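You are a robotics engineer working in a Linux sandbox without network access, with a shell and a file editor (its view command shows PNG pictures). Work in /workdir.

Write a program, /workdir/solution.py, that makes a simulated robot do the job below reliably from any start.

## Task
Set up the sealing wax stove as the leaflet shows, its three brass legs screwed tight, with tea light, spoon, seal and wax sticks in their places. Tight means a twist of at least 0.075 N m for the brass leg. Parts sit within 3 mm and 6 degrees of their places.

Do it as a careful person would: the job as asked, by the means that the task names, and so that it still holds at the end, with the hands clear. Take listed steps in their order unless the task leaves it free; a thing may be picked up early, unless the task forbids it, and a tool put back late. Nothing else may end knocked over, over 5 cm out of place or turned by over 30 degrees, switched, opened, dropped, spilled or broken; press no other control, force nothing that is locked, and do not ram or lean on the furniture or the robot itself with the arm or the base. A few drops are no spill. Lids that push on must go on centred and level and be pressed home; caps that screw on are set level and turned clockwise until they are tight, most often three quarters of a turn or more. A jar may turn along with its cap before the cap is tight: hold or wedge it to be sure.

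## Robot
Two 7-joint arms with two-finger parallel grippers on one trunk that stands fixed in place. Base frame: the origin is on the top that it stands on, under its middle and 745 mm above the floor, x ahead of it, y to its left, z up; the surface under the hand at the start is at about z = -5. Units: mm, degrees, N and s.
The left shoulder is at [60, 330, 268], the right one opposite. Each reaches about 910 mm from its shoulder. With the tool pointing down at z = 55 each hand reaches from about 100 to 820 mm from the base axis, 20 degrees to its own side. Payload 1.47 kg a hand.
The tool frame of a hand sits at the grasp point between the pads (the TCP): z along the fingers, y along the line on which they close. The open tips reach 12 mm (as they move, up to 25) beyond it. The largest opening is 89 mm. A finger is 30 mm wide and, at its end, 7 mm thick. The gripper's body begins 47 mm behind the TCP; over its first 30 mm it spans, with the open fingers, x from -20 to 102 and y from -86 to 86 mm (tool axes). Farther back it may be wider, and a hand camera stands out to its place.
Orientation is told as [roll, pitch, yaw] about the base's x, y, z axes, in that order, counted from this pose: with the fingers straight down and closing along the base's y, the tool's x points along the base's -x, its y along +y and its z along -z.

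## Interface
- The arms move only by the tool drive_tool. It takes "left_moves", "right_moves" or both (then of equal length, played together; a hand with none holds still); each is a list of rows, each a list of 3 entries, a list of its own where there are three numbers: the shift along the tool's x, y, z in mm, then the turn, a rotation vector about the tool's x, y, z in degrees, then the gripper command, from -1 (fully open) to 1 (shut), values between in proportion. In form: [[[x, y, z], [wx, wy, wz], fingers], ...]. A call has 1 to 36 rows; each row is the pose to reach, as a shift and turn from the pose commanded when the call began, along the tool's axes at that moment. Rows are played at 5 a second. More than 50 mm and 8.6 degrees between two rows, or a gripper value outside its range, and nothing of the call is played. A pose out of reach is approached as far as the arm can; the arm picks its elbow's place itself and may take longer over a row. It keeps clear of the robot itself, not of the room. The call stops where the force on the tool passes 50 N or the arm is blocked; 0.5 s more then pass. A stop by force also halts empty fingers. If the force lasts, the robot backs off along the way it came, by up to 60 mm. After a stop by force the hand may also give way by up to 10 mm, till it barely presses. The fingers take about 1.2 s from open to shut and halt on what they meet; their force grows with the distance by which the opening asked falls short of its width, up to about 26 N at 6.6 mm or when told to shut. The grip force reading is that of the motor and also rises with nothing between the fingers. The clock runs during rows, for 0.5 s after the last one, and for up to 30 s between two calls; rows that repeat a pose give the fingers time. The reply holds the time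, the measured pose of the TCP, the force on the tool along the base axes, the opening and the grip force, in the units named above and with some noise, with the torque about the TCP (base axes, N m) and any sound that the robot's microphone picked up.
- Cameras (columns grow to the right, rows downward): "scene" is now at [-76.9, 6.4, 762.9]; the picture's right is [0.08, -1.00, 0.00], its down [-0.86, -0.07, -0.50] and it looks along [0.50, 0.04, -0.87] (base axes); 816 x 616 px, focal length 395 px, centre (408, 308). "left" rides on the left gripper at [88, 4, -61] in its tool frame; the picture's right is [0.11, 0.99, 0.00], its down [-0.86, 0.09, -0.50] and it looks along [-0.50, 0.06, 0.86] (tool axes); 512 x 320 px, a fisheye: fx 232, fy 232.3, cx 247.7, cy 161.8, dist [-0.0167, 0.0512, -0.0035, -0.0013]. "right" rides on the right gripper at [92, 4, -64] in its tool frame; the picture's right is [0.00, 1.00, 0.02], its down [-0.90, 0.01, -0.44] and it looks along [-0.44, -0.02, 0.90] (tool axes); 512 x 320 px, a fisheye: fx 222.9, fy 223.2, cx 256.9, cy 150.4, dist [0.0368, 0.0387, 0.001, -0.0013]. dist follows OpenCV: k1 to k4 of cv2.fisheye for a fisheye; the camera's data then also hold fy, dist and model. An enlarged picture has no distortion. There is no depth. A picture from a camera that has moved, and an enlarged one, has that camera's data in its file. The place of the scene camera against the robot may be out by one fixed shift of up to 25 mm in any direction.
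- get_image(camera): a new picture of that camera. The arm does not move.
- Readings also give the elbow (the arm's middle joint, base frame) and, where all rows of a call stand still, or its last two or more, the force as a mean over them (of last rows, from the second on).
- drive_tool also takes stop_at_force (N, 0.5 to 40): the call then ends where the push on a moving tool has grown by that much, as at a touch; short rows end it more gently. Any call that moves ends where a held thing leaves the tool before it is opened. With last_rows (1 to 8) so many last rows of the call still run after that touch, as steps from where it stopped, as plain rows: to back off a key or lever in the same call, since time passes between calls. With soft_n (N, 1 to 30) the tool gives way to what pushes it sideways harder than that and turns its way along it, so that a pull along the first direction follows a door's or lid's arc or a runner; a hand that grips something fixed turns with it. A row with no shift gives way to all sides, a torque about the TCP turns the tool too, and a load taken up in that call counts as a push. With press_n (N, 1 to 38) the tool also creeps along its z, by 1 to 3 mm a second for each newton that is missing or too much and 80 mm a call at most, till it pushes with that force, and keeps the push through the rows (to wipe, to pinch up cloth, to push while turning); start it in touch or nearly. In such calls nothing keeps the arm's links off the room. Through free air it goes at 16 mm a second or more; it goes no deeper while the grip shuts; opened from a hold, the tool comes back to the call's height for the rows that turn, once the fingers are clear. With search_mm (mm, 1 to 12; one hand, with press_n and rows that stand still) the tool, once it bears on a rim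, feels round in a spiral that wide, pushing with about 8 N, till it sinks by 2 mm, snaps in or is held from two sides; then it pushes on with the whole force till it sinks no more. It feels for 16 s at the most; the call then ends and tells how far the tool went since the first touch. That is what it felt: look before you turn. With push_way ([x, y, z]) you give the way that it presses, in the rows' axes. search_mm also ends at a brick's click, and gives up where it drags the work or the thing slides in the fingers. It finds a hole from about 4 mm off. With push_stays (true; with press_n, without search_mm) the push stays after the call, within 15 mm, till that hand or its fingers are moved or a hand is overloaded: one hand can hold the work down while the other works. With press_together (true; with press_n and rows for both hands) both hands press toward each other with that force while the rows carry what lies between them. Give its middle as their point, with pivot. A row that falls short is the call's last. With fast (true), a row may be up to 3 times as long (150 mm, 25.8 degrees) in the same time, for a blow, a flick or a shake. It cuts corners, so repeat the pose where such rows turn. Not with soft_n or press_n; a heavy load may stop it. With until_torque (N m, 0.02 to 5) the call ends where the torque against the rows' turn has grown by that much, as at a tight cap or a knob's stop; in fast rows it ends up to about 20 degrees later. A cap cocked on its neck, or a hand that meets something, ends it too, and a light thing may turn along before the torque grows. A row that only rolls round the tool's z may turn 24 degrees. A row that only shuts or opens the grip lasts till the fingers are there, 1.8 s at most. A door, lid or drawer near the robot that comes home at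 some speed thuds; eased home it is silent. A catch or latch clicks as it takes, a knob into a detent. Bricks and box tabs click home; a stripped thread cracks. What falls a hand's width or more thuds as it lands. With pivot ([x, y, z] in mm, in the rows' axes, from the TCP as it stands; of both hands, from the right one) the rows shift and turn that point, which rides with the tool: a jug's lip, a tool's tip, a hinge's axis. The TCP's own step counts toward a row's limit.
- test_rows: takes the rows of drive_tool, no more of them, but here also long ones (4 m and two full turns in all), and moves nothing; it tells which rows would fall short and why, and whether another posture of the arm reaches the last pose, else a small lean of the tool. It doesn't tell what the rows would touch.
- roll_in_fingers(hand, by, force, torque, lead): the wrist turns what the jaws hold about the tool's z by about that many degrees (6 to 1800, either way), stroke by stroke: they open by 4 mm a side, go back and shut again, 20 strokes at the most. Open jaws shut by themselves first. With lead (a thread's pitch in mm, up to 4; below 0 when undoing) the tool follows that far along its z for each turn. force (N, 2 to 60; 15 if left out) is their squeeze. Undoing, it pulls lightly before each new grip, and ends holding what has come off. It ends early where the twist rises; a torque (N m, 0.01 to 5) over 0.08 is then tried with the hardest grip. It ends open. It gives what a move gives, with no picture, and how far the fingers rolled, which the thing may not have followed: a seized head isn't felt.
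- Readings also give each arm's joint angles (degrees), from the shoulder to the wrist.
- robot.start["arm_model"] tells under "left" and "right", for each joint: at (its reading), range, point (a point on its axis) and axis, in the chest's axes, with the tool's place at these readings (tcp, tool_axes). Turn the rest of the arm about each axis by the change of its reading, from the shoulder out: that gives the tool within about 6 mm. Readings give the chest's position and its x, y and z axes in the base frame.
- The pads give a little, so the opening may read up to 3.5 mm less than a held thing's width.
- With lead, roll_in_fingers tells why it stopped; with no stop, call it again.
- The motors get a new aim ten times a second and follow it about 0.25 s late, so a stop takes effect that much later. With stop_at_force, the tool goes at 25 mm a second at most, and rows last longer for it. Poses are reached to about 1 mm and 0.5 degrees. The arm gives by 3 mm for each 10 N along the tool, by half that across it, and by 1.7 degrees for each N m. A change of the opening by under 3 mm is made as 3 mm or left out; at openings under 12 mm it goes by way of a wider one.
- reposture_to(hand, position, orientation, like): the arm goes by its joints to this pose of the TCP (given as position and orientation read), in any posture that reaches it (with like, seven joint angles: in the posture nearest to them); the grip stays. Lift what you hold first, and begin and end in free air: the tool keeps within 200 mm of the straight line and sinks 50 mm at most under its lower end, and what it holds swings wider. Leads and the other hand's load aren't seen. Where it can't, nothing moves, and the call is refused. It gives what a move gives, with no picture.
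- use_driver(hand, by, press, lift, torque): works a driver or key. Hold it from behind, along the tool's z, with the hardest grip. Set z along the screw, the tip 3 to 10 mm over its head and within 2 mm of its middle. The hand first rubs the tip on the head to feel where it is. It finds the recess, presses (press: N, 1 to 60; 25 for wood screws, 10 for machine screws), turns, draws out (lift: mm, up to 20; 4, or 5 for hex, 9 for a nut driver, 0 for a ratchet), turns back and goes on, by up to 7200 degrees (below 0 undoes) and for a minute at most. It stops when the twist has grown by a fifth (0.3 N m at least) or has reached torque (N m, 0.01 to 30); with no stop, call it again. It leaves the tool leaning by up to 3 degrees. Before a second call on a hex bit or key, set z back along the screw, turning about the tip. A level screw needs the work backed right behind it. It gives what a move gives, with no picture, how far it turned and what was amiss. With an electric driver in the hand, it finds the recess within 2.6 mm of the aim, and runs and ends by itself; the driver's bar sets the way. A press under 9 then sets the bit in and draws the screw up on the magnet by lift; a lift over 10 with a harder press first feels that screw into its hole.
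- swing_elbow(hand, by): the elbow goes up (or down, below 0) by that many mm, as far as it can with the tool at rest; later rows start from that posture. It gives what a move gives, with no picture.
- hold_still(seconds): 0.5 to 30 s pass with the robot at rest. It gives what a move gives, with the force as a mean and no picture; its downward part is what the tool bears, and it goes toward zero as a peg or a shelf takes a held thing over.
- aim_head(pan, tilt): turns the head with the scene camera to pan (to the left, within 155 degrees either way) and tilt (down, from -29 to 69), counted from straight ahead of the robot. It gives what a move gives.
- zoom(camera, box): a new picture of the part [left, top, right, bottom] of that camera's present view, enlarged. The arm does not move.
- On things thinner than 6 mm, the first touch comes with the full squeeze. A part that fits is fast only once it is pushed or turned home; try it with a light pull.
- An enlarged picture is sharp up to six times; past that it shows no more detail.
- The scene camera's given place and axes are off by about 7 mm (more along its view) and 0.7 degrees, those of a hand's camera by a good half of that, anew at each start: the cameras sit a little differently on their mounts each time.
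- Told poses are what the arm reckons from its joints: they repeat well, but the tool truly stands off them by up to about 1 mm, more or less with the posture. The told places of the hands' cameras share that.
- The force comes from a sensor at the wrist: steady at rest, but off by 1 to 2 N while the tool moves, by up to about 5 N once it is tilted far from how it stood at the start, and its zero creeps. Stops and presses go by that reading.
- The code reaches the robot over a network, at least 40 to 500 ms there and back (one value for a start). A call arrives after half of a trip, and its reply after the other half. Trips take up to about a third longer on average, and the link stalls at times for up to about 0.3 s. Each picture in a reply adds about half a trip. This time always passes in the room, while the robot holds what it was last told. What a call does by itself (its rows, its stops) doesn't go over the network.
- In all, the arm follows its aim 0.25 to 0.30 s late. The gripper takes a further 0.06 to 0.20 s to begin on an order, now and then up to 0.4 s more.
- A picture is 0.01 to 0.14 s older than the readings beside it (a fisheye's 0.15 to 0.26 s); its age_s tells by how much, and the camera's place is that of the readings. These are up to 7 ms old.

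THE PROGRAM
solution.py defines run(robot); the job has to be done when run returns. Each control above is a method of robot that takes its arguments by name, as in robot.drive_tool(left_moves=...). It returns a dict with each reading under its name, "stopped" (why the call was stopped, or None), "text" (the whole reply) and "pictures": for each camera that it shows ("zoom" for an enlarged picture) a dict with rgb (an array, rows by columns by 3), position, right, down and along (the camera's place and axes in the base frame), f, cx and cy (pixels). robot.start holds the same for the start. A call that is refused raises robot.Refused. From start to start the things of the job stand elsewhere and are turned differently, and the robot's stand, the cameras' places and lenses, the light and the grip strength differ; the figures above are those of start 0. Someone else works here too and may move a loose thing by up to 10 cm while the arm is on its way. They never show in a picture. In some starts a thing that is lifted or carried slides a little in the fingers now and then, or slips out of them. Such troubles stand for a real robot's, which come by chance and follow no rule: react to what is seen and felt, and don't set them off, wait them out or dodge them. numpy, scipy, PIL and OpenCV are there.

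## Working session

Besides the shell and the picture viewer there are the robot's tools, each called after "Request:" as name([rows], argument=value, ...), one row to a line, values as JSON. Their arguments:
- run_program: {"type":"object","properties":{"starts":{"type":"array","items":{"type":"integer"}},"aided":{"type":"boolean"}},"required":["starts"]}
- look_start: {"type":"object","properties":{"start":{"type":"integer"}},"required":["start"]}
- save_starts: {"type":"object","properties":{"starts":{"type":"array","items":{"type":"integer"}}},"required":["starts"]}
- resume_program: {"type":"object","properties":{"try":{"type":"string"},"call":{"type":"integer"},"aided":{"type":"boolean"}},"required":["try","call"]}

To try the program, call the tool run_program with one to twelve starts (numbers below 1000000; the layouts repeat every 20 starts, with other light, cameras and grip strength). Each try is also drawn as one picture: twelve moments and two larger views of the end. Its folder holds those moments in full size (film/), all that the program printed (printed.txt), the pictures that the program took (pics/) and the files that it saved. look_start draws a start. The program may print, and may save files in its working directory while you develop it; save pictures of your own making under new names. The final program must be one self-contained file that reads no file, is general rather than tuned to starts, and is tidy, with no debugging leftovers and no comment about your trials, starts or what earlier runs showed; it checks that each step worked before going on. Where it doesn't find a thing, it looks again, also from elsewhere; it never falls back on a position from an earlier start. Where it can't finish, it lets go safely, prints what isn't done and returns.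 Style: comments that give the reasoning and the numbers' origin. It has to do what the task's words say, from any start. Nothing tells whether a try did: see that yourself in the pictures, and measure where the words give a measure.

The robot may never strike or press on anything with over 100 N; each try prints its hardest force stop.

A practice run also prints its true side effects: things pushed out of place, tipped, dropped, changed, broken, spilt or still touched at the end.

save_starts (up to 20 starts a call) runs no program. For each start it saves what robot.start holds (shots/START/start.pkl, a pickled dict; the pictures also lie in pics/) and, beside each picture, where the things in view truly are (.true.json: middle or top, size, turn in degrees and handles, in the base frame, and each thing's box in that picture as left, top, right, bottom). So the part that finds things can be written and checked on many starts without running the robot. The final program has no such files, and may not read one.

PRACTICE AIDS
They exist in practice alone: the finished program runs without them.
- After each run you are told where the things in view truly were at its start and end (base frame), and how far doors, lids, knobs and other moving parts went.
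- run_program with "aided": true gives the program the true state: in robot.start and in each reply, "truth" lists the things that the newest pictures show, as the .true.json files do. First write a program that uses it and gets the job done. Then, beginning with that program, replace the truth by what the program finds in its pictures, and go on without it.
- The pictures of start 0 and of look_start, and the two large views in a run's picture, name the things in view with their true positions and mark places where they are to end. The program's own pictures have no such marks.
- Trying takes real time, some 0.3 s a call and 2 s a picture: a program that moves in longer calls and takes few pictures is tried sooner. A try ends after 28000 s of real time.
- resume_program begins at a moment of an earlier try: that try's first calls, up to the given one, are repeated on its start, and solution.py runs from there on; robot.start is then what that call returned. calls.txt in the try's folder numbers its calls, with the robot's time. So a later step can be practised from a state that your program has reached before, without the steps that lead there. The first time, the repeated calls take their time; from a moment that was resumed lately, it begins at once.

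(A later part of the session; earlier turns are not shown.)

```bash
cd /workdir && cat mk.sh && wc -l src/*.py && grep -n "def orientation_of" -A14 src/*.py
```

```text
#!/bin/sh
# ./mk.sh -> dev build with hooks; ./mk.sh final -> DEV lines stripped
cd /workdir; F="src/kin.py src/body.py src/room.py src/route.py src/arm.py src/view.py src/parts.py src/calib.py src/bench.py src/job.py"
if [ "$1" = final ]; then cat $F | grep -v '# DEV$' > solution.py; else cat $F exp/hooks.py "$@" > solution.py; fi
python -m py_compile solution.py; wc -l solution.py
   194 src/arm.py
   332 src/bench.py
    63 src/body.py
    91 src/calib.py
   512 src/job.py
   168 src/kin.py
   471 src/parts.py
    83 src/room.py
   124 src/route.py
   234 src/view.py
  2272 total
src/kin.py:97:def orientation_of(axes):
src/kin.py-98-    r = axes @ DOWN
src/kin.py-99-    return np.degrees(np.arctan2([r[2, 1], -r[2, 0], r[1, 0]], [r[2, 2], np.hypot(r[0, 0], r[1, 0]), r[0, 0]]))
src/kin.py-100-
src/kin.py-101-
src/kin.py-102-class Chain:
src/kin.py-103-    """Kinematics of one arm, taken from robot.start["arm_model"] and wound back to all joints at zero."""
src/kin.py-104-
src/kin.py-105-    def __init__(self, start, hand):
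src/kin.py-106-        model = start["arm_model"][hand]
src/kin.py-107-        t = pose(start["chest position"], np.array(start["chest axes"]).T)
src/kin.py-108-        self.point, self.axis = [], []
src/kin.py-109-        for point, axis, reading in zip(model["point"], model["axis"], model["at"]):
src/kin.py-110-            self.point.append(apply(t, point))
src/kin.py-111-            self.axis.append(np.round(t[:3, :3] @ axis))
```

```bash
cd /workdir && cat src/kin.py src/arm.py
```

```text
"""Set up the sealing wax stove in the leaflet's order: legs, tea light, ring, spoon, seal, wax sticks.

The program knows the shapes of the kit's parts and finds them by fitting their outlines to the edges in enlarged
pictures. It first calibrates its three cameras on the marble base, whose height it feels with the finger tips; all
seats follow from the base. Each part is then measured from close by, picked in a hold for which hand and arm have
room, stood up on the mat first if it lies, measured again in the fingers, lowered into its seat by touch and checked
there: a leg by the twist that it stands, the others in pictures. After any setback, such as a part that was moved or
has slipped, it clears its hands, looks again and has another go.

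Units are mm, degrees and N. A pose is a 4 x 4 matrix, in the robot's base frame unless another is named.
"""
from contextlib import suppress
from functools import lru_cache
from itertools import chain as chain_of, product

import numpy as np
import cv2
from scipy.spatial.transform import Rotation

X, Y, Z = np.eye(3)


class Trouble(Exception):
    """A step did not work out; the program clears its hands, looks again and has another go."""


class Refusal(Trouble):
    """The robot refused a call, and nothing moved."""


class Slip(Trouble):
    """A held part has left its place in the fingers."""


# A picture that shows nothing to fit ends in empty arrays or singular matrices, which calls for another look too.
SETBACKS = (Trouble, ValueError, IndexError, cv2.error)


# ---- Poses and the arms' kinematics ----

def unit(v):
    v = np.asarray(v, float)
    return v / np.linalg.norm(v, axis=-1, keepdims=True)


def rot(axis, degrees):
    """Rotation matrices about one axis, for one angle or an array of them."""
    x, y, z = unit(axis)
    k = np.array([[0, -z, y], [z, 0, -x], [-y, x, 0]])
    a = np.radians(np.asarray(degrees, float))[..., None, None]
    return np.eye(3) + np.sin(a) * k + (1 - np.cos(a)) * (k @ k)


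def rotvec(matrix):
    return Rotation.from_matrix(matrix).as_rotvec(degrees=True)


def from_rotvec(vector):
    return Rotation.from_rotvec(vector, degrees=True).as_matrix()


def pose(position=(0, 0, 0), axes=np.eye(3)):
    t = np.eye(4)
    t[:3, :3], t[:3, 3] = axes, position
    return t


def apply(t, points):
    return np.asarray(points, float) @ t[:3, :3].T + t[:3, 3]


def shifted(t, by):
    return pose(t[:3, 3] + by, t[:3, :3])


def wrap(degrees, period=360):
    return degrees - period * np.round(degrees / period)


def first(items):
    return items[0]


def nearest(points, options):
    """For each point, the nearest of the options."""
    return options[np.linalg.norm(points[:, None] - options, axis=-1).argmin(1)]


inv = np.linalg.inv
DOWN = np.diag([-1.0, 1.0, -1.0])  # the tool's axes at orientation [0, 0, 0]


def axes_of(orientation):
    return Rotation.from_euler("xyz", orientation, degrees=True).as_matrix() @ DOWN


def orientation_of(axes):
    r = axes @ DOWN
    return np.degrees(np.arctan2([r[2, 1], -r[2, 0], r[1, 0]], [r[2, 2], np.hypot(r[0, 0], r[1, 0]), r[0, 0]]))


class Chain:
    """Kinematics of one arm, taken from robot.start["arm_model"] and wound back to all joints at zero."""

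    def __init__(self, start, hand):
        model = start["arm_model"][hand]
        t = pose(start["chest position"], np.array(start["chest axes"]).T)
        self.point, self.axis = [], []
        for point, axis, reading in zip(model["point"], model["axis"], model["at"]):
            self.point.append(apply(t, point))
            self.axis.append(np.round(t[:3, :3] @ axis))
            back = rot(axis, -reading)
            t = t @ pose(point - back @ point, back)
        self.tool = t @ pose(model["tcp"], np.array(model["tool_axes"]).T)
        self.low, self.high = np.array(model["range"]).T

    def joint(self, i, angles):
        t = np.zeros(np.shape(angles) + (4, 4))
        t[..., :3, :3] = rot(self.axis[i], angles)
        t[..., :3, 3] = self.point[i] - t[..., :3, :3] @ self.point[i]
        t[..., 3, 3] = 1
        return t

    def links(self, q):
        """How each of the seven links has moved from its place at zero, for joint angles q (..., 7)."""
        q = np.asarray(q, float)
        moves = [self.joint(0, q[..., 0])]
        for i in range(1, 7):
            moves.append(moves[-1] @ self.joint(i, q[..., i]))
        return moves

    def forward(self, q):
        return self.links(q)[-1] @ self.tool

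    def postures(self, target, step=8.0, spare=8.0):
        """The joint angles that give the tool's pose, about step degrees apart, by a sweep of the last joint.

        The first three axes meet in the shoulder and the fifth and sixth in the wrist, so the distance between
        these two points fixes the elbow, and the shoulder's bearing from the wrist fixes joints five and six.
        """
        shoulder, elbow, wrist = self.point[0], self.point[3], self.point[4]
        sign = self.axis[0][2]
        q7 = np.arange(self.low[6] + spare, self.high[6] - spare, 0.5)
        sixth = target @ inv(self.tool) @ self.joint(6, -q7)
        home = shoulder - (sixth[:, :3, :3] @ wrist + sixth[:, :3, 3])
        upper, fore = shoulder - elbow, wrist - elbow
        a, b = np.linalg.norm(upper), np.linalg.norm(fore)
        found = []
        with np.errstate(invalid="ignore"):
            inner = np.arccos((a * a + b * b - (home**2).sum(1)) / (2 * a * b))
            q4 = np.degrees(np.arctan2(upper[0], upper[2]) - np.arctan2(fore[0], fore[2]) - inner) % 360
            in4 = rot(Y, -q4) @ upper - fore
            in6 = np.einsum("nji,nj->ni", sixth[:, :3, :3], home)
            swing = np.arccos(in4[:, 2] / np.hypot(in6[:, 0], in6[:, 2]))
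        for branch in (swing, -swing):
            q6 = np.degrees(branch - np.arctan2(in6[:, 0], in6[:, 2]))
            in5 = np.einsum("nij,nj->ni", rot(Y, q6), in6)
            q5 = np.degrees(np.arctan2(in4[:, 1], in4[:, 0]) - np.arctan2(in5[:, 1], in5[:, 0]))
            r = sixth[:, :3, :3] @ rot(Y, -q6) @ rot(Z, -q5) @ rot(Y, -q4)
            q1 = np.degrees(np.arctan2(r[:, 1, 2], r[:, 0, 2]))
            q2 = np.degrees(np.arctan2(np.hypot(r[:, 0, 2], r[:, 1, 2]), r[:, 2, 2]))
            q3 = np.degrees(np.arctan2(r[:, 2, 1], -r[:, 2, 0]))
            for half, lean in ((0, q2), (180, -q2)):
                found.append(np.stack([sign * q1 + half, lean, sign * q3 + half, q4, sign * q5, q6, q7], 1))
        q = wrap(np.concatenate(found))
        q = q[((q >= self.low + spare) & (q <= self.high - spare)).all(1)]
        way = np.cumsum(np.linalg.norm(np.diff(q, axis=0, prepend=q[:1]), axis=1))
        return q[np.unique(way // step, return_index=True)[1]]


# The gripper's command against the opening that it gives.
OPENINGS, COMMANDS = [0, 7.9, 12.8, 22.0, 44.8, 66.8, WIDE], [1, 0.8, 0.7, 0.5, 0, -0.5, -1]


class Arm:
    """One arm: what it was last told, how much room it has, and moves that keep it clear of everything known."""

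    def __init__(self, bench, hand):
        self.bench, self.hand = bench, hand
        self.chain = Chain(bench.robot.start, hand)
        self.aim = self.measured()
        self.asked = WIDE  # the opening last asked for
        self.held, self.grip = None, None  # the thing in the fingers and its pose in the tool frame
        self.camera = Camera(hand, bench.robot.start["pictures"][hand])
        self.bracket = inv(self.aim) @ camera_pose(self.camera.lens)  # the camera's told pose in the tool frame

    def read(self, name):
        return np.array(self.bench.readings[f"{self.hand}_{name}"], float)

    def measured(self):
        return pose(self.read("position"), axes_of(self.read("orientation")))

    @property
    def q(self):
        return self.read("joint angles")

    @property
    def opening(self):
        return float(self.read("grip_width"))

    @property
    def other(self):
        return next(arm for arm in self.bench.arms if arm is not self)

    def spare_roll(self):
        """How many degrees the wrist can still roll clockwise, seen along the fingers."""
        return self.chain.high[6] - 8 - self.q[6] * np.sign(self.chain.axis[6] @ self.chain.tool[:3, 2])

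    def shape(self):
        """The hand and its load as spheres in the tool frame."""
        load = [carried(self.grip, self.held.spheres())] if self.held else []
        return np.concatenate([hand_spheres(self.opening)] + load)

    def spheres(self, laden=True):
        shape = self.shape() if laden else hand_spheres(self.opening)
        return np.r_[arm_spheres(self.chain, self.q), carried(self.measured(), shape)]

    def spheres_aside(self):
        """Where the arm is while the other one works: at rest, unless it holds something."""
        if self.held:
            return self.spheres()
        return np.r_[arm_spheres(self.chain, REST), carried(self.chain.forward(REST), hand_spheres(WIDE))]

    def own_room(self, q, shape, other):
        """In postures q, the room from wrist and hand to the own shoulder, and from this arm to the other."""
        links = np.concatenate([arm_spheres(self.chain, q), carried(self.chain.forward(q), shape[shape[:, 3] > 6])], 1)
        ends = np.cumsum([len(spheres) for spheres in LINK_SPHERES.values()])
        return np.minimum(sphere_gap(links[:, ends[3]:], links[:, :ends[1]]), sphere_gap(links[:, ends[0]:], other))

    def link_room(self, q, shape, solids, other):
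        """The room that the links have to spare in postures q."""
        return np.min([gaps(arm_spheres(self.chain, q, 1), solids).min(1) - LINK_MARGIN,
                       self.own_room(q, shape, other) - OWN_MARGIN + self.bench.whim / 3,
                       trunk_room(self.chain.forward(q)) - 2 + self.bench.whim / 10], 0)

    def follow(self, now, poses, shape, solids, other):
        """(least room, largest jump, end) from each of the postures now, as drive_tool takes it through the poses.

        drive_tool moves the joints as little as it can.
        """
        room, jump = self.link_room(now, shape, solids, other), np.zeros(len(now))
        for target in poses:
            options = self.chain.postures(target, 3.0, 5.0)
            if not len(options):
                return room - np.inf, jump, now
            before, now = now, nearest(now, options)
            jump = np.maximum(jump, np.linalg.norm(now - before, axis=1))
            room = np.minimum(room, self.link_room(now, shape, solids, other))
        return room, jump, now

    def posture_for(self, way, shape, solids):
        """(cost, q): the best posture at a way's first pose from which the arm can run through the others, or None."""
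        start = self.chain.postures(way[0], 10.0, 8.0)
        start = start[(np.abs(start[:, [1, 2, 4, 5]]) < [65, 100, 130, 130]).all(1)]  # no contortions
        if not self.bench.whim:
            # Hard to get into: a backward shoulder or wrist, and a twisted wrist on a fully folded elbow.
            start = start[(start[:, 0] > -80) & (start[:, 5] > 8) & ((start[:, 3] < 161) | (np.abs(start[:, 4]) < 35))]
        if not len(start):
            return None
        room, jump, end = self.follow(start, way[1:], shape, solids, self.other.spheres_aside())
        # Elbow up and neither straight nor folded, wrist untwisted and not straight (singular), and room to spare.
        cost = (np.abs(start[:, 2]) + 0.4 * np.abs(start[:, 4]) + 3 * np.clip(20 - end[:, 5], 0, 25)
                + 3 * np.maximum(0, 50 - end[:, 3]) + np.maximum(0, np.abs(start[:, 0] - 40) - 70)
                + 8 * np.maximum(0, start[:, 3] - 155) + 4 * np.maximum(0, 15 - room) + jump)
        cost[(room < 0) | (jump > 60)] = np.inf
        return (cost.min(), start[cost.argmin()]) if np.isfinite(cost.min()) else None

    def travel(self, goal, way):
        """Go through free air to the first pose of a way, in the posture goal or another that serves the way."""
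        for _ in range(5):
            route = Route(self, goal)
            if route.take(way[0]):
                strayed = np.abs(arm_spheres(self.chain, self.q, 2) - arm_spheres(self.chain, goal, 2)).max()
                room = self.follow(self.q[None], way[1:], route.shape, route.solids, route.other)[0]
                if strayed < LINK_MARGIN / 2 or room[0] > -LINK_MARGIN / 2:
                    return
            note("replan", self.q, goal)  # DEV
        raise Trouble(f"the {self.hand} arm does not keep to its way")

    def rest(self):
        """Make way for the other arm and for the scene camera."""
        goal = np.r_[REST[:6], np.clip(self.q[6], -150, 150)]
        if not self.held and np.abs(self.q - goal)[:6].max() > 8:
            self.travel(goal, [self.chain.forward(goal)])

    def move(self, name, target, **arguments):
        """One call that moves the arm to a target, or with None to wherever the call ends."""
        reply = self.bench.call(name, **arguments)
        cut_short = target is None or reply["stopped"] or "out of reach" in reply["text"]
        self.aim = self.measured() if cut_short else target
        if self.held and self.opening < self.asked + 3:
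            self.slipped()
        return reply

    def slipped(self):
        """The fingers have closed further than the held part lets them: it has fallen, or hangs by a thin end."""
        thing, tool = self.held, self.measured()
        self.bench.call("hold_still", seconds=2)
        if self.opening > 3 and self.read("gripper_force") > 10:
            slide = apply(self.grip, thing.points)[:, 2].min() - tip_reach(self.opening) + 7  # a leg's pin is 9 mm long
            self.grip, self.asked = shifted(self.grip, -slide * Z), 0
        else:
            self.held, thing.lost_at = None, apply(tool @ self.grip, thing.middle)
        raise Slip(f"the {thing.name} slipped")

    def wait(self, seconds):
        self.move("hold_still", self.aim, seconds=seconds)

    def drive(self, target=None, opening=None, step=15.0, turn=6.0, settle=1, **options):
        """Move straight to the target, by at most step mm and turn degrees a row, and stay for settle rows."""
        target = self.aim if target is None else target
        self.asked = self.asked if opening is None else opening
        change = inv(self.aim) @ target
        shift, spin = change[:3, 3], rotvec(change[:3, :3])
        n = int(np.clip(np.ceil(max(np.linalg.norm(shift) / step, np.linalg.norm(spin) / turn)), 1, 36 - settle))
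        parts = np.minimum(np.arange(1, n + settle + 1) / n, 1)
        return self.play([self.aim @ pose(shift * k, from_rotvec(spin * k)) for k in parts], **options)

    def approach(self, above, near):
        """From above down to near, or back again if something is in the way."""
        if self.touch(near, 8) or np.linalg.norm((self.measured() - near)[:3, 3]) > 3:
            self.drive(above)
            raise Trouble(f"the {self.hand} hand's way down is blocked")

    def withdraw(self, near, above):
        """Slowly out from between things, then on up, even if the load slips on the way."""
        try:
            self.drive(near, step=5)
        finally:
            self.drive(above)

    def settle_at(self, target):
        """Move to a target in free air. After a press the robot's own aim is not known; it shows in what is left."""
        for _ in range(2):
            if self.touch(target, 4):
                raise Trouble(f"the {self.hand} hand met something")
            left = inv(target) @ self.measured()
            if np.linalg.norm(left[:3, 3]) < 1.2 and np.linalg.norm(rotvec(left[:3, :3])) < 0.8:
                break
            self.aim = self.measured()

    def touch(self, target, step=1.5):
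        """Move gently toward the target; gives whether something stopped the hand on the way.

        The force reading wavers by a newton or two on the move, so a stop counts only if it comes twice in one place.
        """
        for _ in range(6):
            before = self.measured()
            if not self.drive(target, step=step, stop_at_force=5)["stopped"]:
                return False
            if np.linalg.norm((self.measured() - before)[:3, 3]) < 0.5:
                break
            step = min(step, 2)
        return True

    def play(self, poses, **options):
        """One drive_tool call with a row for each pose."""
        changes = inv(self.aim) @ np.array(poses)
        command = float(np.interp(self.asked, OPENINGS, COMMANDS))
        rows = [[t[:3, 3].tolist(), rotvec(t[:3, :3]).tolist(), command] for t in changes]
        return self.move("drive_tool", None if "press_n" in options else poses[-1],
                         **{f"{self.hand}_moves": rows}, **options)
```

```bash
cd /workdir && grep -n "orientation_of" -r src sim.py y16.py | cut -c1-200; cat src/route.py; cat y16.py; cat sim.py
```

```text
src/route.py:98:                     orientation=orientation_of(target[:3, :3]).tolist(), like=q.tolist())
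src/kin.py:97:def orientation_of(axes):
src/job.py:164:    note("pick", thing.name, arm.hand, tool[:3, 3], orientation_of(tool[:3, :3]), "open", opening, "q", q)  # DEV
src/job.py:272:    note("put", thing.name, seating, tool[:3, 3], orientation_of(tool[:3, :3]), "open", opening, "q", q)  # DEV
sim.py:22:            T=s.ch[h].forward(s.q[h]); r.update({h+'_position':T[:3,3],h+'_orientation':orientation_of(T[:3,:3]),h+'_joint angles':s.q[h].copy(),h+'_grip_width':s.w[h]})


# ---- Moving an arm ----

LINK_MARGIN = 14.0  # the links' spheres are good to about 10 mm, and the arm lands a few degrees off a posture asked
OWN_MARGIN = 28.0  # below this the robot, which keeps clear of itself, may refuse; after setbacks that is risked
TRAVEL_MARGIN = 22.0  # a part seen by the scene camera alone may be 12 mm off, and moves cut corners
REST = np.array([0.0, -25, 0, 125, 0, 80, 0])  # hand high and straight ahead of its shoulder, beside the board
STRIDE = np.array([35, 35, 35, 35, 45, 45, 120])  # the most that each joint turns in one call


class Route:
    """A way through free air for an arm and its load, from its present posture to a goal."""

    def __init__(self, arm, goal):
        self.arm, self.chain, self.ends = arm, arm.chain, np.array([arm.q, goal])
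        self.shape, self.solids, self.other = arm.shape(), arm.bench.solids(), arm.other.spheres()
        self.level = arm.held and arm.held.spills and (self.chain.forward(self.ends) @ arm.grip)[:, 2, 2].min() > 0.9
        self.short = np.minimum(self.room(self.ends) - 0.5, 0)

    def room(self, q):
        """For postures q, what is to spare round the links, round the hand, and in the lean of a load that spills."""
        tool = self.chain.forward(q)
        level = tool[:, 2, :3] @ self.arm.grip[:3, 2] if self.level else np.ones(len(q))
        return np.stack([self.arm.link_room(q, self.shape, self.solids, self.other),
                         gaps(carried(tool, self.shape), self.solids).min(1) - TRAVEL_MARGIN,
                         100 * (level - np.cos(np.radians(20)))], 1)

    def free(self, a, b):
        """Whether the straight run in joint space is clear. An end may itself be tight: near it, no tighter will do."""
        q = np.linspace(a, b, int(np.abs((b - a) * [1, 1, 1, 1, 0.6, 0.6, 0.3]).max() / 1.5) + 2)
        nearness = np.clip(1.2 - np.linalg.norm((q[:, None] - self.ends)[..., :6], axis=-1) / 25, 0, 1)
        return bool((self.room(q) >= (nearness[..., None] * self.short).min(1)).all())

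    def low_ways(self):
        """Ways that keep a load low, as it may fall: the hand turns as in joint space while the load goes straight."""
        run = np.linspace(*self.ends, max(int(1.5 * np.abs(np.diff(self.ends, axis=0) / STRIDE).max()) + 2, 5))
        tools = self.chain.forward(run)
        places = (tools @ self.arm.grip)[:, :3, 3]
        shifts = np.linspace(places[0], places[-1], len(run)) - places
        for lift, ahead in product((0, 35, 70, 110), (0, 70, 140)):
            options = [self.chain.postures(shifted(tool, shift + lift * Z + ahead * X), 3.0)
                       for tool, shift in zip(tools[1:-1], shifts[1:-1])]
            stops = [nearest(q[None], postures)[0] for q, postures in zip(run[1:-1], options) if len(postures)]
            yield [self.ends[0], *stops, self.ends[1]]

    def detour(self):
        """A way found by growing a random tree from each end, with its short cuts taken."""
        rng = self.arm.bench.rng
        low = np.maximum(np.minimum(self.ends.min(0), REST) - 35, self.chain.low + 8)
        high = np.minimum(np.maximum(self.ends.max(0), REST) + 35, self.chain.high - 8)
        trees = [[[end]] for end in self.ends]
        for i in range(400):
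            q = rng.uniform(low, high)
            if i % 3 < 2:  # mostly postures with the hand high and pointing down
                q[1:6] = REST[1:6] + rng.uniform(-20, 25) * np.array([1, 0, -1, 0, 0])
                q[[3, 5]] += rng.uniform(-10, 15) * np.array([1, -1])
            met = []
            for tree in trees:
                branch = min(tree, key=lambda b: np.linalg.norm((b[-1] - q)[:6]))
                if self.free(branch[-1], q):
                    tree.append(branch + [q])
                    met.append(tree[-1])
                elif self.free(branch[-1], 0.7 * branch[-1] + 0.3 * q):
                    tree.append(branch + [0.7 * branch[-1] + 0.3 * q])
            if len(met) == 2:
                way, kept = met[0] + met[1][-2::-1], [0]
                while kept[-1] < len(way) - 1:
                    at = kept[-1]
                    reached = (j for j in range(len(way) - 1, at + 1, -1) if self.free(way[at], way[j]))
                    kept.append(next(reached, at + 1))
                return [way[j] for j in kept]
        raise Trouble(f"no clear way for the {self.arm.hand} arm")

    def stops(self):
        """The postures on the way, both ends included, a stride apart at most."""
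        for way in chain_of(self.low_ways() if self.arm.held else [], [list(self.ends)]):
            if all(map(self.free, way, way[1:])):
                break
        else:
            way = self.detour()
        return way[:1] + [q for a, b in zip(way, way[1:])
                          for q in np.linspace(a, b, int(np.abs((b - a) / STRIDE).max()) + 2)[1:]]

    def reposture(self, q, target):
        """Go to the next stop by the joints, which keeps the elbow on the plan; gives whether that was done.

        In a tight or nearly singular posture reposture_to may pick a quite different one, so it is not asked there.
        """
        arm, run = self.arm, np.linspace(self.arm.q, q, 12)
        hand = hand_spheres(arm.opening)
        body = np.concatenate([arm_spheres(self.chain, run, 1), carried(self.chain.forward(run), hand)], 1)
        room = min(arm.own_room(run, hand, self.other).min(), gaps(body, MAST + FEET).min())
        if room < OWN_MARGIN + 10 or abs(q[1]) < 7 or abs(q[5]) < 10 or not self.free(arm.q, q):
            return False
        try:
            arm.move("reposture_to", target, hand=arm.hand, position=target[:3, 3].tolist(),
                     orientation=orientation_of(target[:3, :3]).tolist(), like=q.tolist())
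        except Refusal:
            return False
        return True

    def glide(self, last, q, target):
        """Go to the next stop by drive_tool, if the elbow stays clear that way too; gives whether that was done."""
        track = [*self.chain.forward(np.linspace(last, q, min(int(np.abs(q - last).sum() / 6) + 3, 36)))[1:], target]
        room = self.arm.follow(self.arm.q[None], track[::-5][::-1], self.shape, self.solids, self.other)[0]
        if room[0] < self.short[:, 0].min() - LINK_MARGIN / 2:
            return False
        self.arm.play(track)
        return True

    def take(self, end):
        """Go along the way to the tool pose end; gives False as soon as the arm cannot keep to it."""
        stops = self.stops()
        for last, q in zip(stops, stops[1:]):
            target = end if q is stops[-1] else self.chain.forward(q)
            strayed = np.abs((self.arm.q - last) / STRIDE)[3:6].max() > 1
            if strayed or not (self.reposture(q, target) or self.glide(last, q, target)):
                return False
            if self.arm.bench.readings["stopped"]:
                raise Trouble(f"the {self.arm.hand} arm was stopped on its way")
            if np.linalg.norm((self.arm.measured() - target)[:3, 3]) > 4:
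                return False
        return True
import sim,dev
from sim import *
def fn(*a):
    if a[0] in('replan','pick','put','TROUBLE','choice','line up'): print(*a)
dev.note=fn
np.set_printoptions(precision=0,suppress=True,linewidth=200)
_d=Fake.drive_tool
def d(s,**kw):
    r=_d(s,**kw); h='left' if 'left_moves' in kw else 'right'
    if r['text']: print('  drive',r['text'],r[h+'_position'],s.q[h])
    return r
Fake.drive_tool=d
print(drop(int(sys.argv[1])))
"""kinematic dry run: python sim.py layouts | drops N"""
import dev
from dev import *
from multiprocessing import Pool
FITS=[(e[2],e[5],e[0]) for e in pickle.load(open('pics/fits.pkl','rb'))]
if not os.path.exists('starts.pkl'):
    S={}
    for n in range(20):
        st=load(n)['start']; S[n]={k:v for k,v in st.items()}
    pickle.dump(S,open('starts.pkl','wb'))
STARTS=pickle.load(open('starts.pkl','rb'))
def keepout(T):
    p=T[:3,3]; H=carried(T,hand_spheres(WIDE))
    return min(np.linalg.norm([p[0]-60,abs(p[1])-330,min(p[2]-59,0)])-94,np.hypot(*p[:2])-86+max(0,p[2]-58),gaps(H[H[:,3]>8],TRUNK[5:]).min())
class Fake:
    class Refused(Exception): pass
    def __init__(s,n):
        s.start=STARTS[n]; s.ch={h:Chain(s.start,h) for h in('left','right')}; s.q={h:np.array(s.start[h+'_joint angles']) for h in s.ch}; s.w={h:88.7 for h in s.ch}; s.n=0; s.top=0; s.minroom=99; s.rng=np.random.default_rng(n)
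    def reply(s,text=''):
        s.n+=1; r=dict(stopped=None,text=text)
        for h in s.ch:
            T=s.ch[h].forward(s.q[h]); r.update({h+'_position':T[:3,3],h+'_orientation':orientation_of(T[:3,:3]),h+'_joint angles':s.q[h].copy(),h+'_grip_width':s.w[h]})
        return r
    def watch(s,h,Q):
        a=[a for a in s.b.arms if a.hand==h][0]; Q=np.array(Q)
        if a.held: s.top=max(s.top,(s.ch[h].forward(Q)@a.grip)[:,2,3].max())
        if s.n>12: s.minroom=min(s.minroom,gaps(arm_spheres(s.ch[h],Q,1),s.b.solids()).min())
    def reposture_to(s,hand,position,orientation,like):
        if s.rng.random()<.1: raise s.Refused('no way')
        T=pose(position,axes_of(orientation)); q=s.ik(hand,np.array(like),T); s.watch(hand,np.linspace(s.q[hand],q,8)); s.q[hand]=q; return s.reply()
    def ik(s,h,q,T):
        c=s.ch[h]
        for _ in range(4):
            M=c.links(q); t=M[-1]@c.tool; ax=np.array([m[:3,:3]@a for m,a in zip(M,c.axis)]); arms=t[:3,3]-[apply(m,p) for m,p in zip(M,c.point)]
            J=np.c_[np.radians(np.cross(ax,arms)),ax].T; e=np.r_[(T-t)[:3,3],rotvec(T[:3,:3]@t[:3,:3].T)]
            if np.abs(e).max()<.02: break
            d=J.T@np.linalg.solve(J@J.T+1e-3*np.eye(6),e); bad=(q+d>c.high)|(q+d<c.low)
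            if bad.any(): J=J*~bad; d=J.T@np.linalg.solve(J@J.T+1e-3*np.eye(6),e)
            q=np.clip(q+d,c.low,c.high)
        return q
    def drive_tool(s,**kw):
        h='left' if 'left_moves' in kw else 'right'; rows=kw[h+'_moves']; T0=s.ch[h].forward(s.q[h]); Q=[]; last=T0
        assert len(rows)<=36
        for sh,rv,g in rows:
            T=T0@pose(sh,from_rotvec(rv))
            assert np.linalg.norm((T-last)[:3,3])<50 and np.linalg.norm(rotvec(T[:3,:3]@last[:3,:3].T))<8.6,'long row'
            last=T
            if keepout(T)>0: s.q[h]=s.ik(h,s.q[h],T)
            Q.append(s.q[h])
        s.watch(h,Q); w=np.interp(-g,-np.array(COMMANDS),OPENINGS); s.w[h]=max(w,s.block.get(h,0))
        return s.reply('out of reach' if np.linalg.norm((s.ch[h].forward(s.q[h])-T)[:3,3])>1 else '')
    def test_rows(s,**kw):
        h='left' if 'left_moves' in kw else 'right'; sh,rv,g=kw[h+'_moves'][-1]; T=s.ch[h].forward(s.q[h])@pose(sh,from_rotvec(rv)); H=carried(T,hand_spheres(WIDE)); s.asked=getattr(s,'asked',0)+1
        return dict(stopped=None,text='no clear posture' if keepout(T)<-8 else 'ok')
    def hold_still(s,seconds): return s.reply()
def bench_for(n):
    r=Fake(n); r.block={}; b=Bench(r); r.b=b; c=CAL[n]; b.lay_out(c['F'],c['s']); b.things=unpack(b.base)
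    tags=['bra']*3+['tea','woo','mel','sea','red','blu']; F=[(t,at) for t,at,e in FITS if t.split()[0]==str(n) and e<8]
    for t,g in zip(b.things,tags):
        for i,(u,at) in enumerate(F):
            if u.split()[1]==g and all(o.pose is None or np.linalg.norm((o.pose-at)[:3,3])>6 for o in b.things): t.pose=at; break
        else: t.pose=pose([3000,0,0]); t.done=True
    def loc(t):
        if type(t) is Spoon and t.pose[2,0]>.7: t.pose=pose(t.pose[:3,3]*[1,1,0]+b.floors[0].top*Z,rot(Z,np.degrees(np.arctan2(t.pose[1,0],t.pose[0,0]))))@t.resting(t.stands[0])
        b.hover(carried(t.pose,t.spheres())[:,:3],but=t)
    b.locate=loc; b.check_others=lambda t:None; b.check_base=lambda:None
    return r,b
LOG=[]
_pick=dev.pick
def fpick(bench,thing,q,arm,way,grip,width,opening):
    bench.robot.block={arm.hand:width-.5}; bench.robot.top=0; LOG.append('%s%s'%(thing.name.split()[-1][:3] if 'wax' not in thing.name else thing.name[:3],arm.hand[0].upper())+'%d'%np.degrees(np.arccos(min(1,-way[2][2,2])))); _pick(bench,thing,q,arm,way,grip,width,opening)
def fweigh(bench,arm,seating):
    LOG[-1]+='>%d'%np.degrees(np.arccos(min(1,-arm.aim[2,2])))+'@%d'%bench.robot.top+('' if (arm.aim@arm.grip)[2,2]>.9 else 'lie'); return np.zeros(3)
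def fscrew(arm,leg): leg.done=True
def fnote(*a):
    if a[0]=='choice' and os.environ.get('C'): LOG.append('c%d:%s'%(a[1],a[2] and int(a[2])))
    if a[0] in('TROUBLE','replan'): LOG.append('!'+(str(a[1]) if a[0]=='TROUBLE' else 'replan'))
dev.pick=fpick; dev.weigh_up=fweigh; dev.last_look=lambda *a:np.zeros(3); dev.is_seated=lambda *a:True; dev.screw=fscrew; dev.note=fnote; dev.print=lambda *a:None
def layout(n):
    t0=time.time(); r,b=bench_for(n); LOG.clear(); b.rest(); T=b.things; miss=[t.name for t in T if t.done]
    try:
        for g in (T[:3],T[3:4],T[4:5],T[5:6],T[6:7],T[7:]): dev.seat_all(b,g)
    except Trouble as e: LOG.append('GAVE UP %s'%e)
    return '%d %.0fs n%d room%.0f %s %s'%(n,time.time()-t0,r.n,r.minroom,miss or '',' '.join(l for l in LOG if not re.match(r'\w+[LR][01]>0@1[0-3]\d$',l)))
def drop(k):
    t0=time.time(); rng=np.random.default_rng(k); n=k%20; r,b=bench_for(n); LOG.clear(); T=b.things; i=[0,1,2,2,6,7,8,3,4,5][k//20%10]
    for t in T[:i]: t.pose=t.seat; t.done=True
    t=T[i]; t.done=False; home=t.centre if t.centre[0]<999 else t.seat[:3,3]; t.pose=None; b.rest()
    for _ in range(9999):
        axes=t.stands[-1]; h=t.resting(axes)[2,3]/t.scale; p=home+rng.random()**2*(t.seat[:3,3]-home)+np.r_[rng.normal(0,60 if i<3 else 30,2),0]
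        at=pose([p[0],p[1],0],rot(Z,rng.uniform(0,360)))@pose(Z*h*t.scale-axes@t.middle*[1,1,0],axes); L=levels(apply(at,t.points),b.floors)
        at=shifted(at,Z*L.max())
        if np.ptp(L)<1 and 0<gaps(np.r_[np.c_[apply(at,t.points),0*t.points[:,0]],carried(at,t.spheres())*[1,1,1,.68]],[s for s in b.solids() if s not in b.floors or s.top>L.max()+1]).min()<(3 if k>=1000 else 99): break
    t.pose=at; c=t.centre
    try: dev.seat_all(b,[t])
    except Trouble as e: LOG.append('GAVE UP')
    return '%d %.0fs room%.0f %s %s'%(k,time.time()-t0,r.minroom,apply(inv(b.base.pose),c).round(),' '.join(LOG)[:200])
def kept(a):
    n,j=a; t0=time.time(); k=keep(n)[j]; r,b=bench_for(n%20); LOG.clear(); b.lay_out(k['base'],k['s']); b.things=unpack(b.base)
    for t,p,d in zip(b.things,k['poses'],k['done']): t.pose,t.done=p,d
    t=b.things[k['i']]; V=kviews(k); b.rest()
    if k['tag']=='locate': t.pose=b.measure(t,V,[triangulate(t,V,t.pose,b.floors,b.solids(t))])[1]
    else: t.pose=b.measure(t,V,search_perched(t,V,np.array(k['truth']['centre'])+np.mgrid[-20:21:4,-20:21:4,-20:21:4].reshape(3,-1).T,b.solids()))[1]
    s='tilt%.0f'%np.degrees(np.arccos(t.pose[2,2]))
    try: dev.seat_all(b,[t])
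    except Trouble as e: LOG.append('GAVE UP')
    return '%s %.0fs %s %s'%(a,time.time()-t0,s,' '.join(LOG).replace('no hand can bring the','nh').replace(' to its seat','')[:200])
def gutter(k):
    t0=time.time(); rng=np.random.default_rng(k); n=k%20; r,b=bench_for(n); LOG.clear(); T=b.things; t=T[2]
    for u in T[:2]: u.pose=u.seat; u.done=True
    b.rest(); s=t.scale; F=pose(b.on_board((0,20,-34)),b.board.pose[:3,:3]); y=rng.uniform(160*s+7.5*s,max(160*s+7.5*s,169))
    t.pose=F@pose((rng.uniform(-200,200),y,0),rot(Z,rng.choice([0,180])))@t.resting(LYING); t.done=False; c=t.centre
    try: dev.seat_all(b,[t])
    except Trouble as e: LOG.append('GAVE UP')
    return '%d %.0fs s%.2f %s %s'%(k,time.time()-t0,s,apply(inv(F),c).round(),' '.join(LOG).replace('no hand can bring the brass leg to its seat','')[:150])
def foot(k):
    t0=time.time(); rng=np.random.default_rng(k); n=k%20; r,b=bench_for(n); LOG.clear(); T=b.things; t=T[2]
    for u in T[:2]: u.pose=u.seat; u.done=True
    t.pose=None; b.rest()
    for _ in range(9999):
        ang=rng.uniform(-110,20); rad=rng.uniform(70,80) if k<1000 else rng.uniform(78,125); turn=rng.uniform(0,360)
        at=pose(np.r_[60,330,b.floors[1].top]+rot(Z,ang)@X*rad,rot(Z,ang+turn))@shifted(t.resting(LYING),-LYING@t.middle*[1,1,0])
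        if gaps(carried(at,np.r_[beads((0,0,4),(0,0,42),7,2),[[0,0,51,3]]]*t.scale),[s for s in b.solids() if s is not b.floors[1]]).min()>-.5: break
    t.pose=at; t.done=False
    try: dev.seat_all(b,[t])
    except Trouble as e: LOG.append('GAVE UP')
    s=' '.join(LOG).replace('no hand can bring the brass leg to its seat','nh').replace('!replan ','').replace("the fingers met something beside the brass leg",'met').replace("hand's way down is ",'').replace('arm does not keep to its ','').replace('the ','')
    return '%d %.0fs ang%.0f r%.0f z%.0f turn%.0f %s %s'%(k,time.time()-t0,ang,rad,b.floors[1].top,turn,'FAIL' if 'GAVE' in s else '',s[:130])
def mixed(k):
    t0=time.time(); rng=np.random.default_rng(k); n=k%20; r,b=bench_for(n); LOG.clear(); T=b.things; old=b.base.pose; P=[(t.pose,t.done) for t in T]
    new=pose([rng.uniform(258,372),rng.uniform(-155,110),old[2,3]],rot(Z,rng.uniform(-98,-82))); b.lay_out(new,b.base.scale); T=b.things=unpack(b.base)
    for t,(p,d) in zip(T,P):
        t.done=d
        if d: t.pose=p; continue
        for j in range(3000):
            at=new@inv(old)@p
            if type(t) is not Stick and not(type(t) in(Spoon,Ring) and j==0):
                axes=t.stands[-1] if type(t) is Leg or type(t) is Seal and k%5==0 else t.stands[0]; c=apply(at,t.middle)+np.r_[rng.normal(0,25+j/20,2),0]
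                at=pose([c[0],c[1],0],rot(Z,rng.uniform(0,360)))@shifted(t.resting(axes),-axes@t.middle*[1,1,0]); L=levels(apply(at,t.points),b.floors); at=shifted(at,Z*L.max())
                if np.ptp(L)>1 or L.max()>b.floors[0].top+1 or gaps(np.c_[apply(at,t.points),0*t.points[:,0]],[s for s in b.solids()+[u for v,(q,e) in zip(T[7:],P[7:]) for u in [Solid(new@inv(old)@q,(-6,-6,0),(6,6,80))]] if s not in b.floors[:2]]).min()<6: continue
            elif type(t) is not Stick and gaps(carried(at,t.spheres()),[u for o in b.known(t) for u in o.solids()]+TRUNK).min()<3: continue
            break
        t.pose=at
    try:
        b.rest()
        for g in (T[:3],T[3:4],T[4:5],T[5:6],T[6:7],T[7:]): dev.seat_all(b,g)
    except Trouble as e: LOG.append('!GAVE UP %s %s'%(e,[t.centre.round() for t in g if not t.done and t.pose is not None]))
    return '%d %.0fs n%d room%.0f base%s sb%d %s'%(k,time.time()-t0,r.n,r.minroom,new[:2,3].round(),max(t.setbacks for t in T),' '.join(dict.fromkeys(l for l in LOG if l[0]=='!' and l!='!replan'))[-260:])
if __name__=='__main__':
    f=dict(mixed=mixed,layouts=layout,drops=drop,kept=kept,gutter=gutter,foot=foot)[sys.argv[1]]
    for l in Pool(2).imap(f,eval(sys.argv[2])): print(l,flush=True)
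```

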